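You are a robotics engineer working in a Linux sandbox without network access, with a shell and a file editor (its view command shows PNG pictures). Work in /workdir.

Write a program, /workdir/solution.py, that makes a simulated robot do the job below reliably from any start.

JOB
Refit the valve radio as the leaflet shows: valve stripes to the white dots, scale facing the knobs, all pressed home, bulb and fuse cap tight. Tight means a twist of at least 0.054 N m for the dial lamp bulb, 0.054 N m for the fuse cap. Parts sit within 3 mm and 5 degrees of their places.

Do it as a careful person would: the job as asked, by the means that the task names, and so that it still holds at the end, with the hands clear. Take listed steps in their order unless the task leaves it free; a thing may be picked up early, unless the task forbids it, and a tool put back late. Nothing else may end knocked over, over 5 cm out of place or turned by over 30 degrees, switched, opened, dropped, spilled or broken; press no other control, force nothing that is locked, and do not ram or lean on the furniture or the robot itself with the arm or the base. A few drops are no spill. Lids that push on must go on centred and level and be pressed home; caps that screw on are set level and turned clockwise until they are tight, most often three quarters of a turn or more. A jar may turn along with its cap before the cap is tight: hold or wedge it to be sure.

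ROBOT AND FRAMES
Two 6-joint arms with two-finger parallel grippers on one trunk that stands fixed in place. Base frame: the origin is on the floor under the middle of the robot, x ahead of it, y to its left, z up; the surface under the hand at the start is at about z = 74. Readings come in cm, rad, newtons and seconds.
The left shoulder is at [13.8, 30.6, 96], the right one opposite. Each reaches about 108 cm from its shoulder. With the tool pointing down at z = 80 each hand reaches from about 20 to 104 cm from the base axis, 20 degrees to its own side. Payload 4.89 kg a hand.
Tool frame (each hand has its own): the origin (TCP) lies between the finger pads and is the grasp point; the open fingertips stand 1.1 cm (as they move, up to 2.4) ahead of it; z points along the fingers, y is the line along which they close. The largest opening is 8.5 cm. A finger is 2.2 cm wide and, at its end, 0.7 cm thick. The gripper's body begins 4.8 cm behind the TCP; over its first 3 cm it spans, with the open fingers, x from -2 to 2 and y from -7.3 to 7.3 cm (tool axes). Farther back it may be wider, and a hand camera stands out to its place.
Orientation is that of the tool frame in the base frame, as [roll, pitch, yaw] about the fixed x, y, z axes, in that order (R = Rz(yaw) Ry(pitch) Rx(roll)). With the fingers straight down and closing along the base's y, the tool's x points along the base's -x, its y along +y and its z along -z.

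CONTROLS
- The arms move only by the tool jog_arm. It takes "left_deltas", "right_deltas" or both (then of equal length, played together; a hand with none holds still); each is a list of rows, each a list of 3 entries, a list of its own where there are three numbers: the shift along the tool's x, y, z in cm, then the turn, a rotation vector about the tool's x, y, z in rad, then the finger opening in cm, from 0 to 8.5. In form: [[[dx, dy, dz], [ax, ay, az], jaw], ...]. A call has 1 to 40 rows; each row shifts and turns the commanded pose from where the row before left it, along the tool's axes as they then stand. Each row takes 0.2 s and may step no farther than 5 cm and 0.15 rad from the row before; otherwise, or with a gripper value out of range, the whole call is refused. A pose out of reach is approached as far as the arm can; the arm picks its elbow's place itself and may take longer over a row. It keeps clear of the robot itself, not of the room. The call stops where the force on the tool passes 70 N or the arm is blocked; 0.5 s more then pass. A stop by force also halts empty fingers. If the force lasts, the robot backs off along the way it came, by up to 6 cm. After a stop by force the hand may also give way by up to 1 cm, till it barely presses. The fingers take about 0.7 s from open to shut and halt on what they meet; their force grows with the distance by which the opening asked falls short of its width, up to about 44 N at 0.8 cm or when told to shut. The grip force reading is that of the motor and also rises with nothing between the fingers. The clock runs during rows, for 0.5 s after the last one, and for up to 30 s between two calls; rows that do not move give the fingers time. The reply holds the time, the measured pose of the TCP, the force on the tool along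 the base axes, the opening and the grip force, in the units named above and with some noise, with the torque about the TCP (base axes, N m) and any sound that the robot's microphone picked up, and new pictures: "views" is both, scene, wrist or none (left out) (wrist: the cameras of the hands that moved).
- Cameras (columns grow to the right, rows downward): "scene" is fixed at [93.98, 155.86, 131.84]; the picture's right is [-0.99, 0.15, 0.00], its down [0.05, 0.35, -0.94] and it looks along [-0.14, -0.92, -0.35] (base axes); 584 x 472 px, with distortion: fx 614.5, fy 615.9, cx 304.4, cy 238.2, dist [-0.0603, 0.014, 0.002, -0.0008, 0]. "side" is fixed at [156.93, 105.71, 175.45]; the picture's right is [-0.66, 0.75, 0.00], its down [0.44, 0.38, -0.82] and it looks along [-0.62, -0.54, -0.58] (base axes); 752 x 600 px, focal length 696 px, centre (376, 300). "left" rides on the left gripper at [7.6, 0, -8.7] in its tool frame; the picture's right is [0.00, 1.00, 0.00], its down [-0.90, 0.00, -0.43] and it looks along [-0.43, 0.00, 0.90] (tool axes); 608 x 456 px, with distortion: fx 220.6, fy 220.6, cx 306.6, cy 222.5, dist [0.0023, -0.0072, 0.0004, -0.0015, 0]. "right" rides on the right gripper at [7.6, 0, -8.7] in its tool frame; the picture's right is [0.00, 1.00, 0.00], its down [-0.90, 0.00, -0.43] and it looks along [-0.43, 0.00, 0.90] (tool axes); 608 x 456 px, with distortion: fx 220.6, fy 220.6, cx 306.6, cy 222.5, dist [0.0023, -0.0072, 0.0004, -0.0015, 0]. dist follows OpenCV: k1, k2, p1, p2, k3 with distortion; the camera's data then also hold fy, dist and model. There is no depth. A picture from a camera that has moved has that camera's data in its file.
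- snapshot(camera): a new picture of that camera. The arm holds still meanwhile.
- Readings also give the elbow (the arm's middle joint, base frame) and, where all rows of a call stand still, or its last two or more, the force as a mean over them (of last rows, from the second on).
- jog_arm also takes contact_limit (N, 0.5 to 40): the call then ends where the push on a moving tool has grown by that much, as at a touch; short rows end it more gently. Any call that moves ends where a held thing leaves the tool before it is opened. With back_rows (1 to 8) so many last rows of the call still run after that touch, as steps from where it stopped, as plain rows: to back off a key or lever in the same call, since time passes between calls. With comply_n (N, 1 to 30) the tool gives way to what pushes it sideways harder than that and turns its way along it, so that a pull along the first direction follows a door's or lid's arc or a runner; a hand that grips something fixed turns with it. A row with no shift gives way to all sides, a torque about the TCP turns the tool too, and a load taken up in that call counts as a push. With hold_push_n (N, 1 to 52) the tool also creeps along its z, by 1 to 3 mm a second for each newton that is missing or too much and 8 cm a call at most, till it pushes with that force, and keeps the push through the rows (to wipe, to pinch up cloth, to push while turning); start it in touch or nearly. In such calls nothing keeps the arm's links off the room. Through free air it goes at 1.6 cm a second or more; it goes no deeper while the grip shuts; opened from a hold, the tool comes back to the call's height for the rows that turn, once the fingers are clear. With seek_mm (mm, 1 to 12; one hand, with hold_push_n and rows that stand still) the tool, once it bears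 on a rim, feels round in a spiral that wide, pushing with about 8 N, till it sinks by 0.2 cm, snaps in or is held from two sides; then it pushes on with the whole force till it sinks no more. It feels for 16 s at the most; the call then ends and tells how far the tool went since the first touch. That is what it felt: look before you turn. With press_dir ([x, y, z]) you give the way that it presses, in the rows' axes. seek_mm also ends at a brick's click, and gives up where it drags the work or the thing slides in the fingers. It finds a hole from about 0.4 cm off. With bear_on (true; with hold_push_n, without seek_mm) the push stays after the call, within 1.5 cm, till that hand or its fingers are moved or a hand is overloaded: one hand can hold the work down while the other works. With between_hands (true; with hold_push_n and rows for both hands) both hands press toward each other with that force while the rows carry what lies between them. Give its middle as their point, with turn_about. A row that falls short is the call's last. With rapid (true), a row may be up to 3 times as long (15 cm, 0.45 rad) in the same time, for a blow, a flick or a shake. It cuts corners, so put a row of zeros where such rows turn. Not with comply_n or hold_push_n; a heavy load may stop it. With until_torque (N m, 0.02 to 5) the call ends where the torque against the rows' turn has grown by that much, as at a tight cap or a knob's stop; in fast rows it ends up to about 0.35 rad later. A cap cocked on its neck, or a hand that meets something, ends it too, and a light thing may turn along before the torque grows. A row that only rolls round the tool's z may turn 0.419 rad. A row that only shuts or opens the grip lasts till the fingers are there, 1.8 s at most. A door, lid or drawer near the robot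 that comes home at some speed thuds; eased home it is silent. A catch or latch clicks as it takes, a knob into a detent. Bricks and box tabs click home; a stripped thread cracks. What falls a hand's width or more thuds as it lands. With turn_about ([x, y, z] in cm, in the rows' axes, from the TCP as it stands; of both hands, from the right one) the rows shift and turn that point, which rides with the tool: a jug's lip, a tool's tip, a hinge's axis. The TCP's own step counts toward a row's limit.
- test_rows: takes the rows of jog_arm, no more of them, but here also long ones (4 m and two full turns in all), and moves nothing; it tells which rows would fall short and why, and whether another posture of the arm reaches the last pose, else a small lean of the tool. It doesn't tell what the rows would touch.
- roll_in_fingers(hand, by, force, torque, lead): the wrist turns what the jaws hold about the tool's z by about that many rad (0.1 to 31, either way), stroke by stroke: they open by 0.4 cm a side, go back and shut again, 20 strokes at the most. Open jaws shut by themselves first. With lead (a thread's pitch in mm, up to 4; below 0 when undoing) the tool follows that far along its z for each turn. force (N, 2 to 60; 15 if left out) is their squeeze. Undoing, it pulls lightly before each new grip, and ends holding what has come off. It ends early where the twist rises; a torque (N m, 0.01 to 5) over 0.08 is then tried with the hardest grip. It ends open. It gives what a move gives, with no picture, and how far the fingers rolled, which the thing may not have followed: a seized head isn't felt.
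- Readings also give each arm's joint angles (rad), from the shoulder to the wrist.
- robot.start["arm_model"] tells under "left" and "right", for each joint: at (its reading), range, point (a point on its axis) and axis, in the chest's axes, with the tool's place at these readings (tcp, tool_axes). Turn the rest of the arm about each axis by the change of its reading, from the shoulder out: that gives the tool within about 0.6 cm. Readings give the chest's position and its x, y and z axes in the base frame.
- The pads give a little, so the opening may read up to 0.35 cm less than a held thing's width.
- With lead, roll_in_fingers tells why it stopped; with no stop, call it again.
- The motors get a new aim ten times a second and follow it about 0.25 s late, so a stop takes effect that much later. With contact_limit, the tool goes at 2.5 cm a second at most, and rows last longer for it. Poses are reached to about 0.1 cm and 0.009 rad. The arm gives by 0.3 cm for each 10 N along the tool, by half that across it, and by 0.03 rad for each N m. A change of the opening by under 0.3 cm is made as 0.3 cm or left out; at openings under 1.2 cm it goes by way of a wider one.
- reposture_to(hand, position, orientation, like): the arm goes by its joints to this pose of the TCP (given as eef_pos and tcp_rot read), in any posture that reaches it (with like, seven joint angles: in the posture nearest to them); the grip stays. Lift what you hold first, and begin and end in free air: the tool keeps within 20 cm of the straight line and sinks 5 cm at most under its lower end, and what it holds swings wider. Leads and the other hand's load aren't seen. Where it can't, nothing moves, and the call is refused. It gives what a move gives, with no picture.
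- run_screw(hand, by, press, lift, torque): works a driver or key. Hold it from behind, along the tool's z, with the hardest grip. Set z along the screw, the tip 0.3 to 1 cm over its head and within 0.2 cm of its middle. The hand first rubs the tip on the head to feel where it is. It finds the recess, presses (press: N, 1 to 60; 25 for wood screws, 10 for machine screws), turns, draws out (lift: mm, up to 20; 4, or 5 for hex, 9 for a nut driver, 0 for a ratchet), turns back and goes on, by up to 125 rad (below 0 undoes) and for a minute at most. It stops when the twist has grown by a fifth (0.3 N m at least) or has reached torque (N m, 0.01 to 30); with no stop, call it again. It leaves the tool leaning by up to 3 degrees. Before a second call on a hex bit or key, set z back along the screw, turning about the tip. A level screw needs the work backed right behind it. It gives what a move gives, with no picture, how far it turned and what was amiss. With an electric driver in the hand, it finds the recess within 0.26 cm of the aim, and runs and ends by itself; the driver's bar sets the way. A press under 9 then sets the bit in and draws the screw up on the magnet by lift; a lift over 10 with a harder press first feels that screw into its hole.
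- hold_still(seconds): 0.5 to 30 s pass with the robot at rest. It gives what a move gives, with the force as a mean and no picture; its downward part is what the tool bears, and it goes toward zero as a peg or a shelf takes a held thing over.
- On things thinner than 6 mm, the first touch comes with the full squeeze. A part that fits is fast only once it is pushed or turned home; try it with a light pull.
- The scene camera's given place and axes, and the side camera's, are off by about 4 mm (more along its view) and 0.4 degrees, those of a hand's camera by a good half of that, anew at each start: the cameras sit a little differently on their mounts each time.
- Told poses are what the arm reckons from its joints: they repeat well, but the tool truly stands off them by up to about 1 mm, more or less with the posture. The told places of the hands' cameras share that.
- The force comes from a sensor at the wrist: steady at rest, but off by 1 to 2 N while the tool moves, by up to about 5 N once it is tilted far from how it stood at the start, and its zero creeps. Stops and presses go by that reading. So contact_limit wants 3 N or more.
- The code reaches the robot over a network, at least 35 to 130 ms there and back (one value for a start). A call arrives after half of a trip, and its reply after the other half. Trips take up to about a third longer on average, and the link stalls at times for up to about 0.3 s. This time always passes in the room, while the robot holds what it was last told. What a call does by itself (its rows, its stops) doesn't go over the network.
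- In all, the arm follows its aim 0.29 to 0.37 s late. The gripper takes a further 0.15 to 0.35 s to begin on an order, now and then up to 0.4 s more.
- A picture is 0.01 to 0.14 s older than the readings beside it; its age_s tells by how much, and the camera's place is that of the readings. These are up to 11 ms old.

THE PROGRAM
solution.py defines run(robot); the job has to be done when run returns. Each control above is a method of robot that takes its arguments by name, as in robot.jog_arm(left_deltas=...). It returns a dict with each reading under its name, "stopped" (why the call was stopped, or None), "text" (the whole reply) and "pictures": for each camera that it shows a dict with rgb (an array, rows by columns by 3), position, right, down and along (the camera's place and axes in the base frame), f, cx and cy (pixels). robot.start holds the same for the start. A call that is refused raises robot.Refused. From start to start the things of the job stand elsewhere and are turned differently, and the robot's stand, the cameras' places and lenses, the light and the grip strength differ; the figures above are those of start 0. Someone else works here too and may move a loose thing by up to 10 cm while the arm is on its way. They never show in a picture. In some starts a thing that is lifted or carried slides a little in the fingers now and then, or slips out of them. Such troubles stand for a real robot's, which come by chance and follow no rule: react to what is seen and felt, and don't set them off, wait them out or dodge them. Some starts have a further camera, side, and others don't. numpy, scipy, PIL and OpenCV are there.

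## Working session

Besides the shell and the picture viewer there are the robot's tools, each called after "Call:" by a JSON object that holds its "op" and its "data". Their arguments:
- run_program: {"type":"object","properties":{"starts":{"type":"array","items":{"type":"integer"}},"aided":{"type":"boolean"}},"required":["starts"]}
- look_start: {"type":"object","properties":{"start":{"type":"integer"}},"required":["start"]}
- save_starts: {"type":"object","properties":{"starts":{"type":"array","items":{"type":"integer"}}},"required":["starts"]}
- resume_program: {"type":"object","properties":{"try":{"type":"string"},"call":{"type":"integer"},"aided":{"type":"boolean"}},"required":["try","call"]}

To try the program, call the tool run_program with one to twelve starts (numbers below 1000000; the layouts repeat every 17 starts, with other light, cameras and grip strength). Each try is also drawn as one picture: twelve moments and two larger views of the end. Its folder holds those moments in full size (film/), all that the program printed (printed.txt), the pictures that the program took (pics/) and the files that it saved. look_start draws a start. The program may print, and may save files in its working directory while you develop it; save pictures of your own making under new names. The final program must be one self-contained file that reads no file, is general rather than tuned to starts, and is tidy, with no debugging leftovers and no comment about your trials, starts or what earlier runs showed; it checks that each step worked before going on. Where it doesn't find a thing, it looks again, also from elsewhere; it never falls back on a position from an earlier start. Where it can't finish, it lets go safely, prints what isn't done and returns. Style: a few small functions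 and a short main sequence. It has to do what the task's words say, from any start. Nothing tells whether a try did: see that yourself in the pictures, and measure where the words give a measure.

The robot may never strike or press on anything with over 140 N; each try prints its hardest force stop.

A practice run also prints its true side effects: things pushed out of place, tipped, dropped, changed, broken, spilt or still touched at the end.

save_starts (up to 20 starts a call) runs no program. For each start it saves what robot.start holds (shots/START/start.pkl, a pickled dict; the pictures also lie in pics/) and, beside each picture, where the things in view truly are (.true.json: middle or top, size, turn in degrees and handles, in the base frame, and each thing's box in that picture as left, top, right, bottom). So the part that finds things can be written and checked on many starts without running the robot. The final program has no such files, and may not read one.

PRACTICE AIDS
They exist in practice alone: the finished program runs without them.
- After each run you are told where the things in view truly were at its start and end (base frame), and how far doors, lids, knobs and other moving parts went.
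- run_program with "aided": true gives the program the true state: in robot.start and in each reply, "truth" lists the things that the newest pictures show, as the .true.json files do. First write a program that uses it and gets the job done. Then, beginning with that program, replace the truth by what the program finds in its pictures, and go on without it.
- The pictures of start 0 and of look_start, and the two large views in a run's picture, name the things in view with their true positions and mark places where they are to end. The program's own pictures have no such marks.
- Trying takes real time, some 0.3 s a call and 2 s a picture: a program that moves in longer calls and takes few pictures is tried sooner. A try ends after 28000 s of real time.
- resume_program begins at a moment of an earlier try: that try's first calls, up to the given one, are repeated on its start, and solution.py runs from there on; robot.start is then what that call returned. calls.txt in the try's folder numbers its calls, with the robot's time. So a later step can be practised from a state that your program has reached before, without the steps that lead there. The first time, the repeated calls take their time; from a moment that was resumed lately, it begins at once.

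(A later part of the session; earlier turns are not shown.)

```bash
cd /workdir; cat src/10*.py src/20*.py src/25*.py src/30*.py
```

```text
"""Refits the valve radio in the order of its leaflet. Lengths are in cm, poses are 4 x 4 matrices."""
import functools
import itertools
from dataclasses import dataclass, replace

import cv2
import numpy as np
from scipy.optimize import least_squares, minimize
from scipy.spatial.transform import Rotation

X, Y, Z = np.eye(3)
TABLE_Z, TRAY_Z, RACK_Z, DECK_Z = 74.0, 76.2, 76.4, 78.6
TALL = 85.8  # no loose part in the rack reaches higher


class Trouble(Exception):
    """A step did not work out; the text tells how."""


# ---------------------------------------------------------------- poses

def unit(v):
    return np.asarray(v, float) / np.linalg.norm(v, axis=-1, keepdims=True)


def pose(position=(0, 0, 0), rotation=np.eye(3)):
    T = np.eye(4)
    T[:3, :3], T[:3, 3] = rotation, position
    return T


def shift(x=0.0, y=0.0, z=0.0):
    return pose((x, y, z))


def turn(vector):
    return pose(rotation=Rotation.from_rotvec(vector).as_matrix())


def flat(x, y, z, yaw):
    return shift(x, y, z) @ turn(Z * yaw)


def aimed(position, z_axis, x_hint):
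    """The pose with this z axis whose x axis is nearest to the hint."""
    z = unit(z_axis)
    y = unit(np.cross(z, x_hint))
    return pose(position, np.c_[np.cross(y, z), y, z])


def inverse(T):
    return np.linalg.inv(T)


def apply(T, points):
    return np.asarray(points, float) @ T[:3, :3].T + T[:3, 3]


def rotvec(T):
    return Rotation.from_matrix(T[:3, :3]).as_rotvec()


def gap(A, B):
    """Distance and angle between two poses."""
    return np.linalg.norm(A[:3, 3] - B[:3, 3]), np.linalg.norm(rotvec(inverse(A) @ B))


def compass(count):
    return np.arange(count) * 2 * np.pi / count


def heading(angle):
    return np.array([np.cos(angle), np.sin(angle), 0.0])


def yaw_of(T):
    return np.arctan2(T[1, 0], T[0, 0])


# ---------------------------------------------------------------- arm kinematics

UPPER_ARM, FOREARM, SIDE_STEP, WRIST, HAND = 42.5, 39.2, 13.4, 10.0, 24.2
ROLL_LIMIT = 3.0


def shoulder(side):
    """side is +1 for the left arm and -1 for the right one."""
    return np.array([6.0, 42.0 * side, 96.0])


def dot(a, b):
    return (a * b).sum(-1)


def arm_plane(azimuth):
    zero = np.zeros_like(azimuth)
    return np.stack([np.cos(azimuth), np.sin(azimuth), zero], -1), np.stack([-np.sin(azimuth), np.cos(azimuth), zero], -1)


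def forward(side, joints):
    """Tool poses for rows of six joint angles, and the points elbow, forearm end, first and second wrist."""
    pan, lift, bend, pitch, swing, roll = np.asarray(joints).T[:, :, None]
    out, across = arm_plane(-side * pan[:, 0])
    elbow = shoulder(side) + UPPER_ARM * (np.sin(lift) * out + np.cos(lift) * Z)
    end = elbow + FOREARM * (np.sin(lift + bend) * out + np.cos(lift + bend) * Z)
    lean = pitch - lift - bend
    link = np.cos(lean) * out + np.sin(lean) * Z
    z = (np.sin(lean) * out - np.cos(lean) * Z) * np.sin(swing) - side * across * np.cos(swing)
    x = -link * np.cos(roll) + side * np.cross(z, link) * np.sin(roll)
    first = end - side * SIDE_STEP * across
    second = first + WRIST * link
    tools = np.tile(np.eye(4), (len(z), 1, 1))
    tools[:, :3] = np.stack([x, np.cross(z, x), z, second + HAND * z], -1)
    return tools, (elbow, end, first, second)


def backward(side, tools):
    """Joint angles (elbow up) for a stack of tool poses, and whether each pose is within reach."""
    x, z = tools[:, :3, 0], tools[:, :3, 2]
    wrist = tools[:, :3, 3] - HAND * z - shoulder(side)
    radius = np.maximum(np.hypot(wrist[:, 0], wrist[:, 1]), SIDE_STEP)
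    azimuth = np.arctan2(wrist[:, 1], wrist[:, 0]) + side * np.arcsin(SIDE_STEP / radius)
    out, across = arm_plane(azimuth)
    swing = np.arccos(np.clip(-side * dot(z, across), -1, 1))
    lean = np.arctan2(dot(z, out), -z[:, 2])
    link = np.cos(lean)[:, None] * out + np.sin(lean)[:, None] * Z
    u, v = dot(wrist - WRIST * link, out), (wrist - WRIST * link)[:, 2]
    cosine = (u * u + v * v - UPPER_ARM ** 2 - FOREARM ** 2) / (2 * UPPER_ARM * FOREARM)
    bend = np.arccos(np.clip(cosine, -1, 1))
    lift = np.arctan2(u, v) - np.arctan2(FOREARM * np.sin(bend), UPPER_ARM + FOREARM * np.cos(bend))
    roll = np.arctan2(side * dot(np.cross(link, x), z), -dot(link, x))
    joints = np.stack([-side * azimuth, lift, bend, lean + lift + bend, swing, roll], -1)
    return joints, (bend > 0.1) & (bend < 2.7) & (abs(roll) < ROLL_LIMIT) & (np.sin(swing) > 0.25) & (radius > 25)


# ---------------------------------------------------------------- moving one hand

def between(A, B, step=4.5, angle=0.14):
    """Poses on the straight way from A (left out) to B."""
    distance, turned = gap(A, B)
    count = int(max(1, np.ceil(distance / step), np.ceil(turned / angle)))
    rotation = rotvec(inverse(A) @ B)
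    return [pose(A[:3, 3] + (B - A)[:3, 3] * k, (A @ turn(rotation * k))[:3, :3]) for k in np.arange(1, count + 1) / count]


class Hand:
    def __init__(self, robot, name):
        self.robot, self.name, self.side = robot, name, 1 if name == "left" else -1
        self.mount, self.grey = np.eye(4), None
        self.snaps = 0
        self.read(robot.start)
        self.jaw = min(self.opening, 8.5)

    def read(self, reply):
        self.reply, self.stopped = reply, reply.get("stopped")
        self.snaps += "snap" in "".join(line for line in reply["text"].splitlines() if line.startswith("heard"))
        reading = lambda key: np.array(reply[f"{self.name}_{key}"], float)
        self.tool = pose(reading("eef_pos"), Rotation.from_euler("xyz", reading("tcp_rot")).as_matrix())
        self.opening, self.squeeze = float(reading("opening")), float(reading("grasp_force"))
        self.force, self.torque = reading("wrist_force"), reading("torque")

    def play(self, poses, **options):
        """Runs the tool through the poses; tells whether it got through without a stop."""
        poses = [T for A, B in zip([self.tool] + poses, poses) for T in between(A, B, 4.9, 0.148)]
        steps = [inverse(A) @ B for A, B in zip([self.tool] + poses, poses)]
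        rows = [[step[:3, 3].tolist(), rotvec(step).tolist(), float(self.jaw)] for step in steps]
        for first in range(0, len(rows), 40):
            self.read(self.robot.jog_arm(**{f"{self.name}_deltas": rows[first:first + 40]}, **options))
            if self.stopped:
                return False
        return True

    def line(self, goal, step=4.5, rest=0, **options):
        return self.play(between(self.tool, goal, step) + [goal] * rest, **options)

    def settle(self, goal):
        """Takes out what is left of the way to the goal."""
        for _ in range(3):
            distance, angle = gap(self.tool, goal)
            if distance < 0.04 and angle < 0.003:
                break
            self.line(pose(0.75 * goal[:3, 3] + 0.25 * self.tool[:3, 3], goal[:3, :3]), rest=1)

    def grip(self, jaw):
        self.jaw = float(np.clip(jaw, 0, 8.5))
        self.play([self.tool])

    def roll(self, angle):
        """One stroke of a screwing turn; gives how far the fingers got."""
        self.read(self.robot.roll_in_fingers(hand=self.name, by=angle, force=20, torque=0.07, lead=2))
        return self.reply["fingers rolled"]

    def rest(self, seconds=0.5):
        self.read(self.robot.hold_still(seconds=seconds))

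    def look(self):
        picture = self.robot.snapshot(camera=self.name)["pictures"][self.name]
        return View(picture, self, self.tool, self.opening)


# ---------------------------------------------------------------- pictures

CAMERA = pose((7.6, 0, -8.7), [[0, -0.902, -0.431], [1, 0, 0], [0, -0.431, 0.902]])


def fingertip(opening):
    """How far the fingertips stand ahead of the TCP."""
    return np.sqrt(5.75 ** 2 - (opening / 2 - 0.57) ** 2) - 3.3


def corners(x, y, z):
    return np.array(list(itertools.product(x, y, z)), float)


def gripper_pieces(opening):
    """The gripper as convex pieces in the tool frame, slightly too large."""
    y, tip = opening / 2, fingertip(opening)
    pad = np.r_[corners((-1.2, 1.2), (y - 0.1, y + 0.95), (tip - 3.9, tip + 0.1)), corners((-1.0, 1.0), (y + 1.6,), (tip - 0.8, tip - 3.9))]
    link = np.r_[corners((-1.5, 1.5), (y, y + 1.5), (tip - 3.3,)), corners((-1.5, 1.5), (y + 3.4,), (tip - 4.6,)),
                 corners((-2.1, 2.1), (y - 0.2,), (tip - 4.0,)), corners((-2.1, 2.1), (0.5, 7.2), (-7.5, -9.0))]
    palm = corners((-3.3, 3.3), (-3.5, 3.5), (-6.0, -9.0))
    return [pad, link, pad * [1, -1, 1], link * [1, -1, 1], palm]


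class View:
    """A picture freed of distortion. The hand that took it lends its mount correction and white balance."""

    def __init__(self, picture, hand, tool, opening):
        self.hand, self.tool, self.opening = hand, tool, opening
        self.told = pose(picture["position"], np.c_[picture["right"], picture["down"], picture["along"]])
        self.focal = np.array([picture["f"], picture.get("fy", picture["f"])])
        self.centre = np.array([picture["cx"], picture["cy"]])
        K = np.array([[self.focal[0], 0, self.centre[0]], [0, self.focal[1], self.centre[1]], [0, 0, 1]])
        raw = np.asarray(picture["rgb"], np.float32)
        maps = cv2.initUndistortRectifyMap(K, np.asarray(picture.get("dist", np.zeros(5)), float), None, K,
                                           raw.shape[1::-1], cv2.CV_32FC1)
        self.rgb = cv2.remap(raw, *maps, cv2.INTER_CUBIC, borderMode=cv2.BORDER_REPLICATE)
        self.rgb = cv2.GaussianBlur(self.rgb, (0, 0), 0.55).clip(0, 255)
        self.hidden = np.ones(raw.shape[:2], np.uint8)
        self.hidden[4:-4, 4:-4] = 0
        for piece in gripper_pieces(opening):
            fill(self.hidden, self.project(apply(tool, piece)), 1)

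    @property
    def camera(self):
        return self.told @ self.hand.mount

    def project(self, points):
        camera = self.camera
        local = (points - camera[:3, 3]) @ camera[:3, :3]
        return local[..., :2] / np.maximum(local[..., 2:], 0.3) * self.focal + self.centre

    def on_level(self, pixels, z):
        """Where the rays of these pixels meet the level z."""
        camera = self.camera
        rays = np.c_[(np.asarray(pixels) - self.centre) / self.focal, np.ones(len(pixels))] @ camera[:3, :3].T
        return camera[:3, 3] + rays * ((z - camera[2, 3]) / np.minimum(rays[:, 2:], -1e-3))

    def shows(self, pixels):
        return sample(self.hidden, pixels, outside=1) == 0

    def tones(self, pixels):
        """Log brightness, redness and yellowness at these pixels, all zero for the bench's grey."""
        logs = np.log((sample(self.rgb, pixels) / self.hand.grey + 0.12) / 1.12)
        return logs @ np.float32([[1 / 3, 1, 0.5], [1 / 3, -1, 0.5], [1 / 3, 0, -1]])


def fill(image, pixels, value):
    hull = cv2.convexHull(np.round(np.clip(pixels, -5000, 5000) * 16).astype(np.int32))
    cv2.fillConvexPoly(image, hull, value, shift=4)


def sample(image, pixels, outside=0):
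    """The picture's values at any array of pixel positions."""
    rows = np.asarray(pixels, np.float32).reshape(-1, 2)
    padded = np.pad(rows, ((0, 256 - len(rows) % 256), (0, 0))).reshape(-1, 256, 2)
    values = cv2.remap(image, padded, None, cv2.INTER_LINEAR, borderValue=(outside,) * 4)
    return values.reshape(-1, *image.shape[2:])[:len(rows)].reshape(pixels.shape[:-1] + image.shape[2:])


def plane_points(frame, xs, ys):
    return frame[:3, 3] + xs[None, :, None] * frame[:3, 0] + ys[:, None, None] * frame[:3, 1]


def bench_grey(views, points):
    """The median of the nearly colourless among the colours at these points of the table."""
    pixels = np.concatenate([sample(view.rgb, view.project(points))[view.shows(view.project(points))] for view in views]) + 1
    grey = np.median(pixels, 0)
    for width in (0.25, 0.12, 0.06):
        ratio = np.log(pixels / grey)
        grey = np.median(pixels[(np.ptp(ratio, axis=1) < width) & (abs(ratio[:, 1]) < 0.5)], 0)
    return grey


# For each material: the spreads of its redness and yellowness, and a line of its tones from shaded to lit.
COLOURS = {
    "table": ((0.016, 0.02), (-0.55, 0.0, 0.01), (0.15, 0.0, 0.0)),
    "paper": ((0.016, 0.02), (0.15, 0.012, 0.035), (0.6, 0.012, 0.035)),
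    "wood": ((0.03, 0.04), (-0.6, 0.22, 0.42), (0.4, 0.18, 0.39)),
    "black": ((0.035, 0.045), (-1.7, 0.05, 0.08), (-0.6, 0.01, -0.02)),
    "dusk": ((0.045, 0.09), (-1.8, 0.22, 0.44), (-1.0, 0.18, 0.33)),
    "grey": ((0.016, 0.018), (-0.3, -0.023, -0.055), (0.25, -0.033, -0.072)),
    "silver": ((0.02, 0.025), (0.35, -0.016, -0.04), (0.7, -0.02, -0.065), (0.95, -0.055, -0.14)),
    "brass": ((0.02, 0.04), (-0.2, 0.07, 0.26), (0.6, 0.04, 0.15)),
    "ochre": ((0.025, 0.07), (-0.5, 0.17, 0.65), (0.3, 0.14, 0.58)),
    "brown": ((0.045, 0.06), (-1.05, 0.35, 0.58), (-0.8, 0.32, 0.34), (-0.15, 0.14, 0.08)),
    "red": ((0.1, 0.09), (-0.9, 0.97, 0.61), (-0.45, 0.98, 0.57), (0.0, 0.65, 0.33)),
    "gold": ((0.03, 0.11), (-0.9, 0.21, 0.98), (0.3, 0.17, 0.93)),
    "amber": ((0.035, 0.2), (-0.5, 0.31, 1.0), (0.35, 0.26, 0.85)),
    "blue": ((0.06, 0.07), (-1.05, -0.04, -0.24), (-0.4, -0.38, -0.7), (0.2, -0.2, -0.45)),
    "green": ((0.08, 0.05), (-1.2, -0.32, 0.32), (-0.5, -0.5, 0.09), (0.3, -0.2, 0.0)),
}


def colour_odds(tones):
    """For each tone, the odds of the materials in COLOURS (last axis)."""
    likeness = []
    for spread, *line in COLOURS.values():
        scale, misses = np.float32([0.15, *spread]), []
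        for start, end in zip(np.float32(line), np.float32(line[1:])):
            span, offset = (end - start) / scale, (tones - start) / scale
            miss = offset - np.clip(offset @ span / (span @ span), 0, 1)[..., None] * span
            misses.append(np.einsum("...i,...i", miss, miss))
        likeness.append((1 + np.min(misses, 0) / 6) ** -4)
    likeness = np.stack(likeness, -1)
    return likeness / (likeness.sum(-1, keepdims=True) + 0.01)


def odds_of(odds, materials):
    """The odds of any of the materials that the text names."""
    return sum(odds[..., list(COLOURS).index(name)].astype(np.float32) for name in materials.split())
```

```bash
cd /workdir; cat src/35*.py src/40*.py
```

```text
# ---------------------------------------------------------------- shapes

def lathe(profile, x=0.0, y=0.0, sides=32):
    """The corners of a round convex piece, from its (z, radius) profile."""
    return np.array([(x + r * np.cos(a), y + r * np.sin(a), z) for z, r in profile for a in compass(sides)])


def faces(x, y, z, bevel=0.0):
    """A block as six pieces, so that its inner edges count too."""
    spans = [(low + bevel, high - bevel) for low, high in (x, y, z)]
    return [corners(*spans[:axis], (end,), *spans[axis + 1:]) for axis in range(3) for end in (x, y, z)[axis]]


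def patch(x, y, width, depth):
    return corners((x - width / 2, x + width / 2), (y - depth / 2, y + depth / 2), (0,))


def disc(x, y, radius):
    return lathe([(0, radius)], x, y)


def area(x, y, width, depth, step=0.25):
    """Points that fill a rectangle."""
    spread = lambda middle, size: middle + np.linspace(-size / 2, size / 2, int(size / step) + 2)
    return corners(spread(x, width), spread(y, depth), (0,))


def border(x, y, width, depth):
    points = area(x, y, width, depth)
    return points[np.maximum(abs(points[:, 0] - x) / width, abs(points[:, 1] - y) / depth) > 0.499]


def spots(places, radius):
    return np.concatenate([lathe([(0, radius), (0, radius / 2)], x, y, 12) for x, y in places])


def rings(places, radius):
    return np.concatenate([disc(x, y, radius) for x, y in places])


# ---------------------------------------------------------------- the parts

PIN = 1.3


@dataclass(eq=False)
class Kind:
    """A part's shape. Its frame has the origin at the foot and z up its axis; a valve's stripe faces -y."""
    pieces: list
    half: tuple  # half widths along x and y
    bands: tuple  # the sides: (materials, from z, to z)
    top: tuple  # the end: (materials, radius of a ring that has them)
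    grip: tuple  # the stretch of the axis that the pads may hold
    symmetry: int = 0  # how many rolls are alike; 0 for any
    pins: tuple = ()
    square: bool = False
    widths: tuple = None  # where the pads hold it, along x and y

    def __post_init__(self):
        self.height = max(piece[:, 2].max() for piece in self.pieces)
        self.widths = self.widths or tuple(2 * half for half in self.half)


def pinned(body, pins, **rest):
    return Kind(body + [lathe([(0, 0.07), (0.15, 0.12), (PIN, 0.12)], x, y, 8) for x, y in pins], pins=pins, **rest)


def valve(base, glass, radius, height):
    body = [lathe([(PIN, 1.42), (3.3, 1.42)]),
            lathe([(3.3, radius - 0.1), (3.55, radius), (height - 1.15, radius), (height - 0.4, 0.73 * radius), (height, 0.27)])]
    return pinned(body, ((0, 0.95), (0, -0.65), (0.8, 0), (-0.8, 0)), half=(radius, radius), symmetry=1,
                  bands=((base, PIN, 3.3), (glass, 3.3, height - 0.5)), top=((glass, 0.6),), grip=(3.6, height - 1.15))


BLACK, METAL = "black dusk", "table grey silver paper brass"
KINDS = {
    "mixer": valve(BLACK, "red", 1.32, 7.28),
    "detector": valve(BLACK, "gold", 1.32, 7.28),
    "amplifier": valve(BLACK, "grey", 1.32, 7.28),
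    "output": valve("brown", BLACK, 1.47, 8.45),
    "rectifier": valve("brown", METAL, 1.49, 9.08),
    "capacitor": pinned([lathe([(PIN, 1.53), (6.95, 1.53), (7.05, 1.43)])], ((0.6, 0), (-0.6, 0)), half=(1.53, 1.53),
                        bands=(("blue", PIN, 7.05),), top=((METAL, 0.7),), grip=(2.0, 6.9), symmetry=2),
    "coil can": pinned(faces((-1.48, 1.48), (-1.48, 1.48), (PIN, 6.75), 0.1), tuple(itertools.product((0.7, -0.7), repeat=2)),
                       half=(1.48, 1.48), bands=(("silver grey", PIN, 6.75),), top=(("silver grey", 1.0),), grip=(2.0, 6.7),
                       symmetry=4, square=True),
    "plug": pinned(faces((-1.37, 1.37), (-1.0, 1.0), (PIN, 3.4), 0.1), ((0.45, 0), (-0.45, 0)), half=(1.37, 1.0),
                   bands=(("green", PIN, 3.4),), top=(("green", 0.6),), grip=(1.5, 3.3), symmetry=2, square=True),
    "bulb": Kind([lathe([(0, 0.25), (0.1, 0.36), (0.95, 0.36)]), lathe([(0.95, 0.57), (2.4, 0.65), (2.87, 0.25)])],
                 half=(0.62, 0.62), bands=(("amber", 0.95, 2.7),), top=(("amber", 0.3),), grip=(1.2, 2.5)),
    "aerial": pinned([lathe([(PIN, 0.75), (4.24, 0.75)]), lathe([(4.24, 0.44), (9.6, 0.44)]), lathe([(9.6, 0.52), (10.0, 0.52)])],
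                     ((0, 0),), half=(0.75, 0.75), bands=((BLACK + " brown", PIN, 4.24),), top=(), grip=(4.6, 9.4),
                     widths=(1.0, 1.0)),
    "screening can": Kind([lathe([(0, 2.0), (6.34, 2.0), (6.68, 1.71)]), lathe([(6.69, 0.88)])], half=(2.0, 2.0),
                          bands=(), top=((METAL, 1.3), (BLACK, 0.5)), grip=(2.0, 6.3)),
    "knob": Kind([lathe([(0, 1.52), (1.56, 1.52), (1.78, 1.32)]), lathe([(1.79, 0.9)])], half=(1.52, 1.52),
                 bands=(), top=(("brass", 1.12), ("ochre wood", 0.5)), grip=(0.2, 1.56)),
    "fuse cap": Kind([lathe([(0, 1.11), (2.35, 1.11)]), lathe([(2.36, 1.04)])], half=(1.11, 1.11),
                     bands=((BLACK, 0, 2.35),), top=(("black table grey", 0.6),), grip=(0.5, 2.35)),
    "fuse": Kind([lathe([(0, 0.29), (3.2, 0.29)]), lathe([(3.21, 0.28)])], half=(0.29, 0.29),
                 bands=(), top=(), grip=(0.5, 3.2)),
    "scale": Kind(faces((-9.9, 9.9), (-0.2, 0.2), (0, 10.0)), half=(9.9, 0.2), bands=(), top=(), grip=(5.0, 10.0),
                  symmetry=1, square=True),
}

# The deck's frame: x along the valve row toward the mixer, y from the knobs to the scale, z = 0 on the deck.
VALVE_X = {"rectifier": -13.0, "output": -6.5, "detector": 0.0, "amplifier": 6.5, "mixer": 13.0}
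VALVE_Y = -1.3
PLATES = [(-4.8, 5.2), (2.5, 5.2), (9.0, 5.2)]
FUSE_HOLDER, LAMP_HOLDER, SHAFTS = (-14.0, -8.0), (15.0, 5.2), [(0.0, -8.2), (6.5, -8.2), (13.0, -8.2)]
DECK_MARKS = ([disc(x, VALVE_Y, 1.54) for x in (-13.0, -6.5, 0.0)] + [patch(x, y, 3.4, 3.4) for x, y in PLATES]
              + [patch(-7.5, -8.0, 3.2, 2.4), patch(-15.0, 9.5, 2.2, 2.2)]
              + [patch(x, -4.6, 4.4, 1.0) for x in VALVE_X.values()] + [disc(x, -3.55, 0.22) for x in VALVE_X.values()])
BROWN_PLACES = PLATES + [(x, VALVE_Y) for x in (-13.0, -6.5, 0.0)] + [(-7.5, -8.0)]
DECK_LOOK = [("brown", DECK_Z, spots(BROWN_PLACES, 1.1), 1.0), ("brown", DECK_Z, rings(BROWN_PLACES, 2.9), -1.0),
             ("red", DECK_Z, area(13, -4.6, 3.6, 0.4), 0.3), ("gold amber ochre", DECK_Z, area(0, -4.6, 3.6, 0.4), 0.3)]

# The rack is the wooden tray with the holes, the tray the one with the scale. Their frames lie in the middle of their tops.
RACK_HOLES = [(x, y) for x in (6.3, 0.0, -6.3) for y in (-3.5, 4.0, 11.5) if (x, y) != (-6.3, 11.5)]
RACK_FLAT = (-3.0, -8.5, 0.0)
AERIAL_HOLE, PLUG_HOLE, BULB_HOLE = (-6.3, 11.5), (2.0, -11.0), (-6.0, -5.0)
KNOB_PLACES = [(-6.0, 5.5), (-0.5, 5.5), (-3.5, 0.25)]
CAN_PLACES, FUSE_PLACE, CAP_PLACE, SCALE_PLACE = [(-6.0, 11.5), (0.0, 11.5)], (-1.0, -5.0), (-3.5, -11.0), (5.2, 0.0)
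RACK_MARKS = [disc(x, y, 1.08) for x, y in RACK_HOLES] + [disc(*PLUG_HOLE, 0.72), patch(0, 0, 18, 30) + [0, 0, -0.01]]
TRAY_MARKS = [disc(*BULB_HOLE, 0.5), patch(0, 0, 18, 30)]


def wood_look(z, width, depth):
    return [("wood", z, area(0, 0, width - 1, depth - 1, 0.5), 0.3), ("wood", z, border(0, 0, width - 1.5, depth - 1.5), 0.4),
            ("wood", z, border(0, 0, width + 1.5, depth + 1.5), -0.7)]


RACK_LOOK = wood_look(RACK_Z, 18, 30) + [("wood", RACK_Z, spots(RACK_HOLES, 0.7), -0.7), ("wood", RACK_Z, rings(RACK_HOLES, 2.4), 0.7)]
TRAY_LOOK = wood_look(TRAY_Z, 18, 30) + [("wood", 78.0, spots(KNOB_PLACES + [CAP_PLACE], 0.9), -0.7),
                                          ("wood", TRAY_Z, area(-3.5, -5, 8, 4), 0.7)]
SPARE_LOOK, SPARE_MARKS = wood_look(TRAY_Z, 15, 28), [patch(0, 0, 15, 28)]

LEAFLET_SHEET = turn(X * np.radians(57))
LEAFLET_MARKS = [apply(LEAFLET_SHEET, patch(0, 15, 42, 30))]
LEAFLET_LOOK = ([("paper", TABLE_Z, area(0, 1.5, 40, 1), 1.0), ("paper", TABLE_Z, area(0, -2, 40, 1), -1.0)]
                + [("paper", TABLE_Z + z, area(side * x, 0.65 * z, 0.5, 1), weight)
                   for z in (0, 8, 16) for side in (1, -1) for x, weight in ((20, 0.15), (23, -0.15))])


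# ---------------------------------------------------------------- fitting models to pictures

def in_sight(view, points, solids):
    """Which of the points no solid hides from the camera."""
    runs = np.array([0.7, 1.5, 2.5, 4.0, 6.0, 9.0])[:, None]
    return (distances(solids, points + runs[..., None] * unit(view.camera[:3, 3] - points), 1.0) > 0.04 * runs).all(0)


def outline(view, pieces, T, spacing=2.5):
    """Model points on the outlines that the view shows, with their outward normals in the picture."""
    cover, eye, found = view.hidden.copy(), apply(inverse(T), view.camera[:3, 3]), []
    for vertices in sorted(pieces, key=lambda piece: np.linalg.norm(piece.mean(0) - eye)):
        pixels = view.project(apply(T, vertices))
        ring = cv2.convexHull(pixels.astype(np.float32), returnPoints=False)[:, 0]
        ring = np.r_[ring, ring[0]]
        sides = np.diff(pixels[ring], axis=0) + 1e-9
        run = np.r_[0, np.cumsum(np.linalg.norm(sides, axis=1))]
        if 6 < run[-1] < 4000:
            at = np.arange(spacing / 2, run[-1], spacing)
            points = np.stack([np.interp(at, run, vertices[ring, axis]) for axis in range(3)], -1)
            normals = unit(sides[np.searchsorted(run, at) - 1][:, ::-1] * [1, -1])
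            spots = view.project(apply(T, points))
            free = (sample(cover, spots + 1.5 * normals, 1) == 0) & (sample(cover, spots - 1.5 * normals, 1) == 0)
            found.append((points[free], normals[free]))
        if np.ptp(vertices[:, 2]) > 0 or np.ptp(vertices[:, 0]) < 10:
            fill(cover, pixels, 1)
    return [np.concatenate(column) for column in zip(*found)] if found else (np.zeros((0, 3)), np.zeros((0, 2)))


def nearest_edges(view, pixels, normals, reach):
    """The edge next to each pixel along its normal, and a weight for its contrast."""
    steps = np.arange(-reach - 1.5, reach + 1.6, 0.5)
    line = pixels[:, None] + steps[None, :, None] * normals[:, None]
    along = (normals[:, ::-1] * [1, -1])[:, None]
    profile = np.sqrt(sum(sample(view.rgb, line + k * along) for k in (-1, 0, 1)) / 3 / view.hand.grey + 0.05)
    slope = np.linalg.norm(profile[:, 3:] - profile[:, :-3], axis=2)
    middle = (steps[3:] + steps[:-3]) / 2
    before, here, after = slope[:, :-2], slope[:, 1:-1], slope[:, 2:]
    merit = np.sqrt(here) * ((here > before) & (here >= after)) * np.exp(-(middle[1:-1] / reach) ** 2)
    pick = np.arange(len(pixels)), merit.argmax(1)
    nudge = 0.25 * (before - after)[pick] / np.minimum((before - 2 * here + after)[pick], -1e-6)
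    weight = np.clip((here[pick] - 0.03) / 0.08, 0, 1) * (merit[pick] > 0)
    return pixels + (middle[1:-1][pick[1]] + nudge.clip(-0.5, 0.5))[:, None] * normals, weight


def fit_edges(views, pieces, place, slack, reaches=(6, 4, 2.5, 2), solids=()):
    """Finds the numbers n for which the model at place(n, view) lies on the pictures' edges.

    slack tells how far each number may be from zero. Also gives the share of the outline that met an edge."""
    numbers, share = np.zeros(len(slack)), 0.0
    for reach in reaches:
        marks = []
        for view in views:
            T = place(numbers, view)
            points, normals = outline(view, pieces, T)
            seen = in_sight(view, apply(T, points), solids) if len(solids) else slice(None)
            points, normals = points[seen], normals[seen]
            if len(points) > 8:
                marks.append((view, points, normals, *nearest_edges(view, view.project(apply(T, points)), normals, reach)))
        if not marks:
            return numbers, 0.0
        weights = np.concatenate([mark[4] for mark in marks])

        def misses(n):
            return np.concatenate([dot(view.project(apply(place(n, view), points)) - edges, normals)
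                                   for view, points, normals, edges, _ in marks])

        for _ in range(4):
            miss = misses(numbers)
            slopes = np.stack([misses(numbers + 1e-4 * e) - miss for e in np.eye(len(slack))], 1) / 1e-4
            weighted = slopes.T * weights / (1 + (miss / (0.3 * reach)) ** 2)
            prior = 1 / np.asarray(slack, float) ** 2
            numbers = numbers - np.linalg.solve(weighted @ slopes + np.diag(prior), weighted @ miss + prior * numbers)
        share = np.mean((abs(misses(numbers)) < 1.0) & (weights > 0.2))
    return numbers, share


def nudged(T, n):
    """T moved on its level by n = (x, y, yaw)."""
    return shift(*T[:3, 3]) @ flat(n[0], n[1], 0, n[2]) @ pose(rotation=T[:3, :3])


def fit_flat(views, pieces, T, reaches=(6, 4, 2.5, 2), solids=(), slack=(1.0, 1.0, 0.3)):
    """Refines the pose of a thing that rests on a level surface."""
    n, share = fit_edges(views, pieces, lambda n, view: nudged(T, n), slack, reaches, solids)
    return nudged(T, n), share


class Chart:
    """The odds of the materials on level planes round a place, merged from several views."""

    def __init__(self, views, middle, reach, cell=0.25):
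        self.views, self.cell, self.levels = views, cell, {}
        self.xs, self.ys = (middle[axis] + np.arange(-reach, reach, cell) for axis in range(2))

    def odds(self, z, colour):
        z = round(z, 1)
        if z not in self.levels:
            points = plane_points(shift(z=z), self.xs, self.ys).astype(np.float32)
            total, weights = np.zeros(points.shape[:2] + (len(COLOURS),), np.float32), np.full(points.shape[:2], 1e-3, np.float32)
            for view in self.views:
                rays, pixels = view.camera[:3, 3] - points, view.project(points)
                weight = (rays[..., 2] ** 2 / dot(rays, rays)) ** 4 * (30 / rays[..., 2]) ** 2
                seen = view.shows(pixels) & (weight > 0.003)
                if seen.any():
                    total[seen] += colour_odds(view.tones(pixels[seen])) * weight[seen, None]
                    weights[seen] += weight[seen]
            self.levels[z] = (total / weights[..., None]).astype(np.float16)
        return odds_of(self.levels[z], colour)

    def match(self, look, yaws, count=1, apart=3.0, allowed=True):
        """The best (score, x, y, yaw) for a look: a list of (colour, level, points, weight)."""
        radius = int(max(np.linalg.norm(term[2], axis=1).max() for term in look) / self.cell) + 2
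        maps = {term[:2]: self.odds(term[1], term[0]) for term in look}
        scores = []
        for yaw in yaws:
            kernels = {key: np.zeros((2 * radius + 1,) * 2, np.float32) for key in maps}
            for colour, z, points, weight in look:
                column, row = np.round(apply(turn(Z * yaw), points)[:, :2] / self.cell + radius).astype(int).T
                np.add.at(kernels[colour, z], (row, column), weight / len(points))
            scores.append(sum(cv2.filter2D(maps[key], -1, kernels[key], borderType=cv2.BORDER_CONSTANT) for key in maps))
        best, best_yaw = np.max(scores, 0), np.asarray(yaws)[np.argmax(scores, 0)]
        best[~np.broadcast_to(allowed, best.shape)] = -1
        found = []
        for _ in range(count):
            row, column = np.unravel_index(best.argmax(), best.shape)
            found.append((best[row, column], self.xs[column], self.ys[row], best_yaw[row, column]))
            best[np.hypot(*np.meshgrid(self.xs - self.xs[column], self.ys - self.ys[row])) < apart] = -1
        return found
```

```bash
cd /workdir; cat src/45*.py src/50*.py
```

```text
# ---------------------------------------------------------------- finding parts

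def lying(kind, x, y, z, yaw, roll=0.0):
    """The pose of a part that lies with its middle at (x, y, z) and its top toward yaw; at roll 0 its -y side is down."""
    dip = 0.03 if len(kind.bands) > 1 and kind.half[0] < 1.42 else 0.0
    return flat(x, y, z + 2 * dip, yaw) @ turn(Y * (np.pi / 2 + dip)) @ turn(Z * (np.pi / 2 + roll)) @ shift(z=-kind.height / 2)


def middle_of(kind, T):
    return apply(T, Z * kind.height / 2)


def is_upright(T):
    return bool(T[2, 2] > 0.9)


def lying_look(kind, z):
    """Bare metal is much like the table and counts little."""
    width, length, look = 2 * min(kind.half), kind.height, []
    coloured = [band for band in kind.bands if band[0] != METAL]
    for materials, low, high in kind.bands:
        inside = area((low + high - length) / 2, 0, max(high - low - 0.7, 0.4), max(width - 0.9, 0.4))
        look.append((materials, z, inside, 0.2 if materials == METAL else 1 / len(coloured)))
    for materials, low, high in coloured:
        look.append((materials, z, border((low + high - length) / 2, 0, high - low + 1.6, 2 * max(kind.half) + 1.4), -1 / len(coloured)))
    return look + [("brass ochre wood", z, area(0.6 - length / 2, 0, 0.6, 1.4), 0.15 * bool(kind.pins))]


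def standing_look(kind, foot):
    rounds = [(materials, round(foot + kind.height - 0.4), radius) for materials, radius in kind.top]
    rounds += [(materials, round(foot + (low + high) / 2), min(kind.half) / 2) for materials, low, high in kind.bands[:1]]
    return ([(materials, z, disc(0, 0, radius), 1 / len(rounds)) for materials, z, radius in rounds]
            + [(materials, z, disc(0, 0, max(kind.half) + 1), -1 / len(rounds)) for materials, z, _ in rounds])


def likeness(views, kind, T, solids=()):
    """How much the pictures show the part's materials where it would be. A side that hardly shows counts little."""
    ends = kind.top if is_upright(T) or not kind.bands else ()
    skins = [(materials, disc(0, 0, radius) + Z * (kind.height - 0.1), Z) for materials, radius in ends]
    for materials, low, high in kind.bands:
        normals = lathe([(0, 1)] * 4)
        skins.append((materials, normals * (*kind.half, 0) + Z * np.repeat(np.linspace(low + 0.4, high - 0.4, 4), 32)[:, None], normals))
    sums = np.full((len(skins), 2), 1e-6)
    for view in views:
        eye = apply(inverse(T), view.camera[:3, 3])
        for row, (materials, points, normals) in zip(sums, skins):
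            pixels = view.project(apply(T, points))
            weights = (dot(unit(eye - points), normals) - 0.4).clip(0) * view.shows(pixels) / len(points)
            weights *= in_sight(view, apply(T, points) + 0.2 * Z, solids)
            row += weights @ odds_of(colour_odds(view.tones(pixels)), materials), weights.sum()
    trust = (sums[:, 1] / max(len(views), 1) / 0.05).clip(0, 1)
    return float(np.prod((0.03 + 0.96 * sums[:, 0] / sums[:, 1]) ** (trust / max(trust.sum(), 1))))


def best_views(views, point, count, solids=()):
    """The views that show the point nearest and most from above."""
    cube = point + 2 * corners(*[(-1, 1)] * 3)
    near = sorted(views, key=lambda view: np.linalg.norm((view.camera[:3, 3] - point) * [1.4, 1.4, 1]))
    showing = (view for view in near if view.shows(view.project(cube)).mean() > 0.6 and in_sight(view, point[None] + 0.7 * Z, solids))
    return list(itertools.islice(showing, count))


def refit(views, kind, T, solids=()):
    """Refines the pose of a resting part, and rates it from 0 to 1."""
    middle = middle_of(kind, T)
    views = best_views(views, middle, 3, solids)
    if not views:
        return T, 0.0
    centre, spins = shift(*middle), len(kind.pins) > 1 and not kind.square and not is_upright(T)
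    place = lambda n, view=None: nudged(centre, n) @ inverse(centre) @ T @ turn(Z * n[3] * spins)
    turns = kind.square or not is_upright(T)
    n, share = fit_edges(views, kind.pieces, place, (1.0, 1.0, 0.3 if turns else 1e-4, 0.5), (6, 3.5, 2, 2), solids)
    return place(n), share * likeness(views, kind, place(n), solids)


def is_missing(view, kind, T, solids=()):
    """Whether the picture shows neither the part's colours nor its edges at T, though it should."""
    if not best_views([view], middle_of(kind, T), 1, solids) or 0.3 < likeness([view], kind, T, solids) < 1:
        return False
    return fit_flat([view], kind.pieces, T, (3, 2), solids, (0.05, 0.05, 0.01))[1] < 0.4


def guesses(chart, kind, floor, has_room):
    """Rough poses of the part wherever the chart looks like it. floor(points) gives the level that a part rests on there."""
    levels = floor(plane_points(np.eye(4), chart.xs, chart.ys))
    flat_ones, upright_ones = [], []
    for level in np.unique(levels[np.isfinite(levels)]):
        allowed, weight = levels == level, 1.0 if level == TABLE_Z else 0.75
        for half, roll in {kind.half[0]: np.pi / 2, kind.half[1]: 0.0}.items() if kind.bands else ():
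            look, roll = lying_look(kind, round(2 * (level + (1.4 if kind.square else 1) * half)) / 2), roll if kind.square else 0.6
            flat_ones += [(weight * score, lying(kind, x, y, level + half, yaw, roll))
                          for score, x, y, yaw in chart.match(look, compass(24), 10, 2.5, allowed)]
        if min(kind.half) > 0.9:
            upright_ones += [(score, shift(x, y, level)) for score, x, y, _ in chart.match(standing_look(kind, level), [0], 4, 2.5, allowed)]
    best = lambda found: [T for score, T in sorted(found, key=lambda item: -item[0]) if score > 0.15 and has_room(T)]
    return best(flat_ones)[:6] + best(upright_ones)[:2 if kind.bands else 4]


def swung(kind, T, angle):
    """The pose turned about the upright through the middle of the part's first band."""
    centre = shift(*apply(T, Z * sum(kind.bands[0][1:]) / 2))
    return centre @ turn(Z * angle) @ inverse(centre) @ T


def turned_round(kind, T):
    """The other poses that have nearly the same coloured body."""
    if is_upright(T):
        return [T @ turn(Z * a) for a in (0.4, 0.8, 1.2, 1.6, 2.0, 2.4, 2.8)[:7 if kind.symmetry == 2 else 3]] if kind.square and kind.pins else []
    if not kind.bands or len(kind.bands) > 1 and kind.bands[1][0] != METAL:
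        return []
    return [swung(kind, T, a) for a in compass(2 if kind.bands[0][2] > 5 else 16 if kind.height > 5 else 8)[1:]]


def best_fit(views, kind, T, solids=()):
    """The best refined (pose, rating) among T and its turned forms. Where both ends look alike, the pins decide."""
    views = best_views(views, middle_of(kind, T), 3, solids)
    if likeness(views, kind, T, solids) < 0.2:
        return T, 0.0
    T, rating = max((refit(views, kind, other, solids) for other in [T] + turned_round(kind, T)), key=lambda fit: fit[1])
    T, rating = max((T, rating), refit(views, kind, T, solids), key=lambda fit: fit[1])
    if kind.symmetry > 1 and not is_upright(T):
        pins = lambda T: max(pin_edges(views, kind, T @ turn(Z * roll)) for roll in ((0,) if kind.square else compass(12)[:6]))
        T = max(T, refit(views, kind, swung(kind, T, np.pi), solids)[0], key=pins)
    return T, rating


def stripe_roll(views, T, solids=()):
    """The turn about a valve's axis that brings its -y side to the white stripe, or None if no view shows the stripe."""
    angles = compass(180)
    normals = np.stack([np.sin(angles), -np.cos(angles), 0 * angles], -1)
    points = 1.43 * normals + np.array([1.7, 2.0, 2.3, 2.6])[:, None, None] * Z
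    best = (0.25, None)
    for view in views:
        pixels, rays = view.project(apply(T, points)), unit(apply(inverse(T), view.camera[:3, 3]) - points)
        facing = dot(rays, normals)
        seen = (facing > 0.2) & (facing < 0.93) & view.shows(pixels) & in_sight(view, apply(T, points).reshape(-1, 3), solids).reshape(facing.shape)
        tones = view.tones(pixels)
        light = cv2.blur(tones[..., 0] - abs(tones[..., 1:]).sum(-1) / 2, (3, 1))
        ridge = (light - np.maximum(np.roll(light, 6, 1), np.roll(light, -6, 1))) * seen
        ridge = np.sort(ridge, 0)[:3].mean(0)
        best = max(best, (ridge.max(), angles[ridge.argmax()]), key=lambda item: item[0])
    return best[1]


def pin_edges(views, kind, T):
    """How much more of the pins' outline lies on edges than chance would have it."""
    score = 0.0
    for view in views:
        points, normals = outline(view, kind.pieces, T, 1.5)
        on_pins = (points[:, 2] < PIN - 0.1) & (np.hypot(*points[:, :2].T) < 1.1)
        pixels = view.project(apply(T, points[on_pins]))
        edges, weights = nearest_edges(view, pixels, normals[on_pins], 2)
        score += (weights * np.exp(-dot(edges - pixels, normals[on_pins]) ** 2) - 0.35).sum()
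    return score


def pin_roll(views, kind, T):
    """The turn about a round part's axis at which its pins meet the most edges, or None if they hardly show."""
    found = []
    for roll in compass(24)[:24 // kind.symmetry]:
        place = lambda n, view=None: T @ flat(n[0], n[1], 0, roll + n[2])
        n = fit_edges(views, kind.pieces[:1] + kind.pieces[-len(kind.pins):], place, (0.05, 0.05, 0.2), (3, 2))[0]
        found.append((pin_edges(views, kind, place(n)), roll + n[2]))
    score, roll = max(found)
    return roll if score > 2 else None


# ---------------------------------------------------------------- what the hand must keep clear of

HOVER = 6.0


def block(T, x, y, z, rounding=0.0):
    """A box with these spans in the frame T, its upright edges rounded."""
    spans = np.array([x, y, z], float)
    return T @ shift(*spans.mean(1)), np.ptp(spans, axis=1) / 2, rounding


def post(T, x, y, radius, top):
    return block(T, (x - radius, x + radius), (y - radius, y + radius), (0, top), radius)


def slab(T, width, depth):
    """A flat thing that rests on the table and has its top's middle at T."""
    return block(T, (-width / 2, width / 2), (-depth / 2, depth / 2), (TABLE_Z - 2 - T[2, 3], 0))


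def body(kind, T):
    x, y = np.maximum(kind.half, 1.42) if len(kind.bands) > 1 else kind.half
    return block(T, (-x, x), (-y, y), (0, kind.height), 0 if kind.square else x)


def deck_solids(deck):
    return ([slab(deck, 35, 22.5), block(deck, (-16.2, -10.1), (1.9, 8.5), (0, 5.1)), post(deck, *FUSE_HOLDER, 1.0, 2.0),
             post(deck, *LAMP_HOLDER, 0.7, 2.1)] + [post(deck, *shaft, 0.7, 1.4) for shaft in SHAFTS]
            + [post(deck, VALVE_X[name], VALVE_Y, 1.75, 1.0) for name in ("mixer", "amplifier")]
            + [block(deck, (x - 0.55, x + 0.55), (9.25, 10.75), (0, 4.4)) for x in (-6.8, 12.8)])


def distances(solids, points, reach=8.0):
    """The signed distance from each point to the nearest solid; right only up to reach."""
    cloud = np.ascontiguousarray(points.reshape(-1, 3).T, np.float32)
    nearest = np.minimum(cloud[2] - TABLE_Z, reach)
    low, high = cloud.min(1, initial=1e3) - reach, cloud.max(1, initial=-1e3) + reach
    for T, half, rounding in solids:
        extent = abs(T[:3, :3]) @ half
        if (T[:3, 3] + extent > low).all() and (T[:3, 3] - extent < high).all():
            local = inverse(T).astype(np.float32)
            x, y, z = abs(local[:3, :3] @ cloud + local[:3, 3:]) - np.float32(half - (rounding, rounding, 0))[:, None]
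            side = np.sqrt(x.clip(0) ** 2 + y.clip(0) ** 2) + np.maximum(x, y).clip(None, 0) - np.float32(rounding)
            nearest = np.minimum(nearest, np.sqrt(side.clip(0) ** 2 + z.clip(0) ** 2) + np.maximum(side, z).clip(None, 0))
    return nearest.reshape(points.shape[:-1])


def finger_balls(opening):
    """Rows of x, y, z and radius in the tool frame that cover the two fingers' ends."""
    y, tip = opening / 2, fingertip(opening)
    points = np.r_[corners((-1.1, 1.1), (y, y + 0.72), tip - np.array([0, 0.5, 1.1, 1.9, 2.8, 3.7])),
                   corners((0,), (y, y + 0.72), (tip,)), corners((-0.8, 0.8), (y + 1.38,), tip - np.array([0.6, 1.2, 2.0, 3.0]))]
    return np.c_[np.r_[points, points * [1, -1, 1]], np.full(2 * len(points), 0.06)]


def hand_balls(opening):
    """The same for the rest of the gripper, with a margin."""
    y, tip = opening / 2, fingertip(opening)
    links = [(x, *place, 1.05) for x, start, end in ((1.05, (y + 0.75, tip - 4.5), (1.4, -8.4)), (0.5, (y + 2.55, tip - 5.1), (6.1, -7.4)))
             for place in np.linspace(start, end, 4)]
    half = np.array(links + [(0.5, 2.0, -7.6, 1.7), (0.5, 0, -7.6, 1.7), (0, 4.0, -9.5, 2.2)])
    return np.concatenate([half * (a, b, 1, 1) for a in (1, -1) for b in (1, -1)]
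                          + [[(8.4, 0, -10.2, 2.8), (5, 0, -11.3, 2.3), (-3.6, 0, -10.2, 2.6), (0, 0, -11.8, 4.3), (0, 0, -15.5, 4.6),
                              (0, 0, -19.5, 5.2)]])


def gripper_balls(opening):
    return np.r_[finger_balls(opening), hand_balls(opening)]


def part_balls(kind, T):
    """Balls that cover a part at T."""
    radius = min(kind.half) * (1.4 if kind.square else 1.1) + 0.2
    along = lambda low, high: np.linspace(low, high, int((high - low) / 1.5) + 2)
    across = along(-kind.half[0], kind.half[0]) if kind.half[0] > radius else (0,)
    centres = corners(across, (0,), along(min(radius, kind.height / 2), max(kind.height - radius, kind.height / 2)))
    return np.c_[apply(T, centres), np.full(len(centres), radius)]


def clearance(solids, tools, balls):
    """For a stack of tool poses, how far the balls stay from the solids."""
    centres = balls[:, :3] @ tools[:, :3, :3].transpose(0, 2, 1) + tools[:, None, :3, 3]
    return (distances(solids, centres) - balls[:, 3]).min(1)


def arm_clearance(solids, side, tools):
    """The same for wrist and forearm; below zero also where a pose is out of reach."""
    joints, reachable = backward(side, tools)
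    elbow, end, first, second = forward(side, joints)[1]
    centres = np.stack([second, first, end] + [end + (elbow - end) * k for k in (0.25, 0.5)], 1)
    return np.where(reachable, distances(solids, centres).min(1) - 7.0, -1.0)


def way_out(tools):
    """The steepest way up along which the pads slide off what is between them."""
    return unit(Z - tools[..., :3, 1] * tools[..., 2, 1, None])


def backed_off(tools, distance):
    moved = tools.copy()
    moved[..., :3, 3] += way_out(tools) * distance
    return moved


def approach_clearance(solids, side, tools, balls):
    """The least clearance on the way down to each pose."""
    least = np.minimum(arm_clearance(solids, side, tools), arm_clearance(solids, side, backed_off(tools, HOVER)))
    for distance in (0, 0.8, 2.0, 4.0, HOVER):
        open_ones = least > 0
        least[open_ones] = np.minimum(least[open_ones], clearance(solids, backed_off(tools[open_ones], distance), balls))
    return least
```

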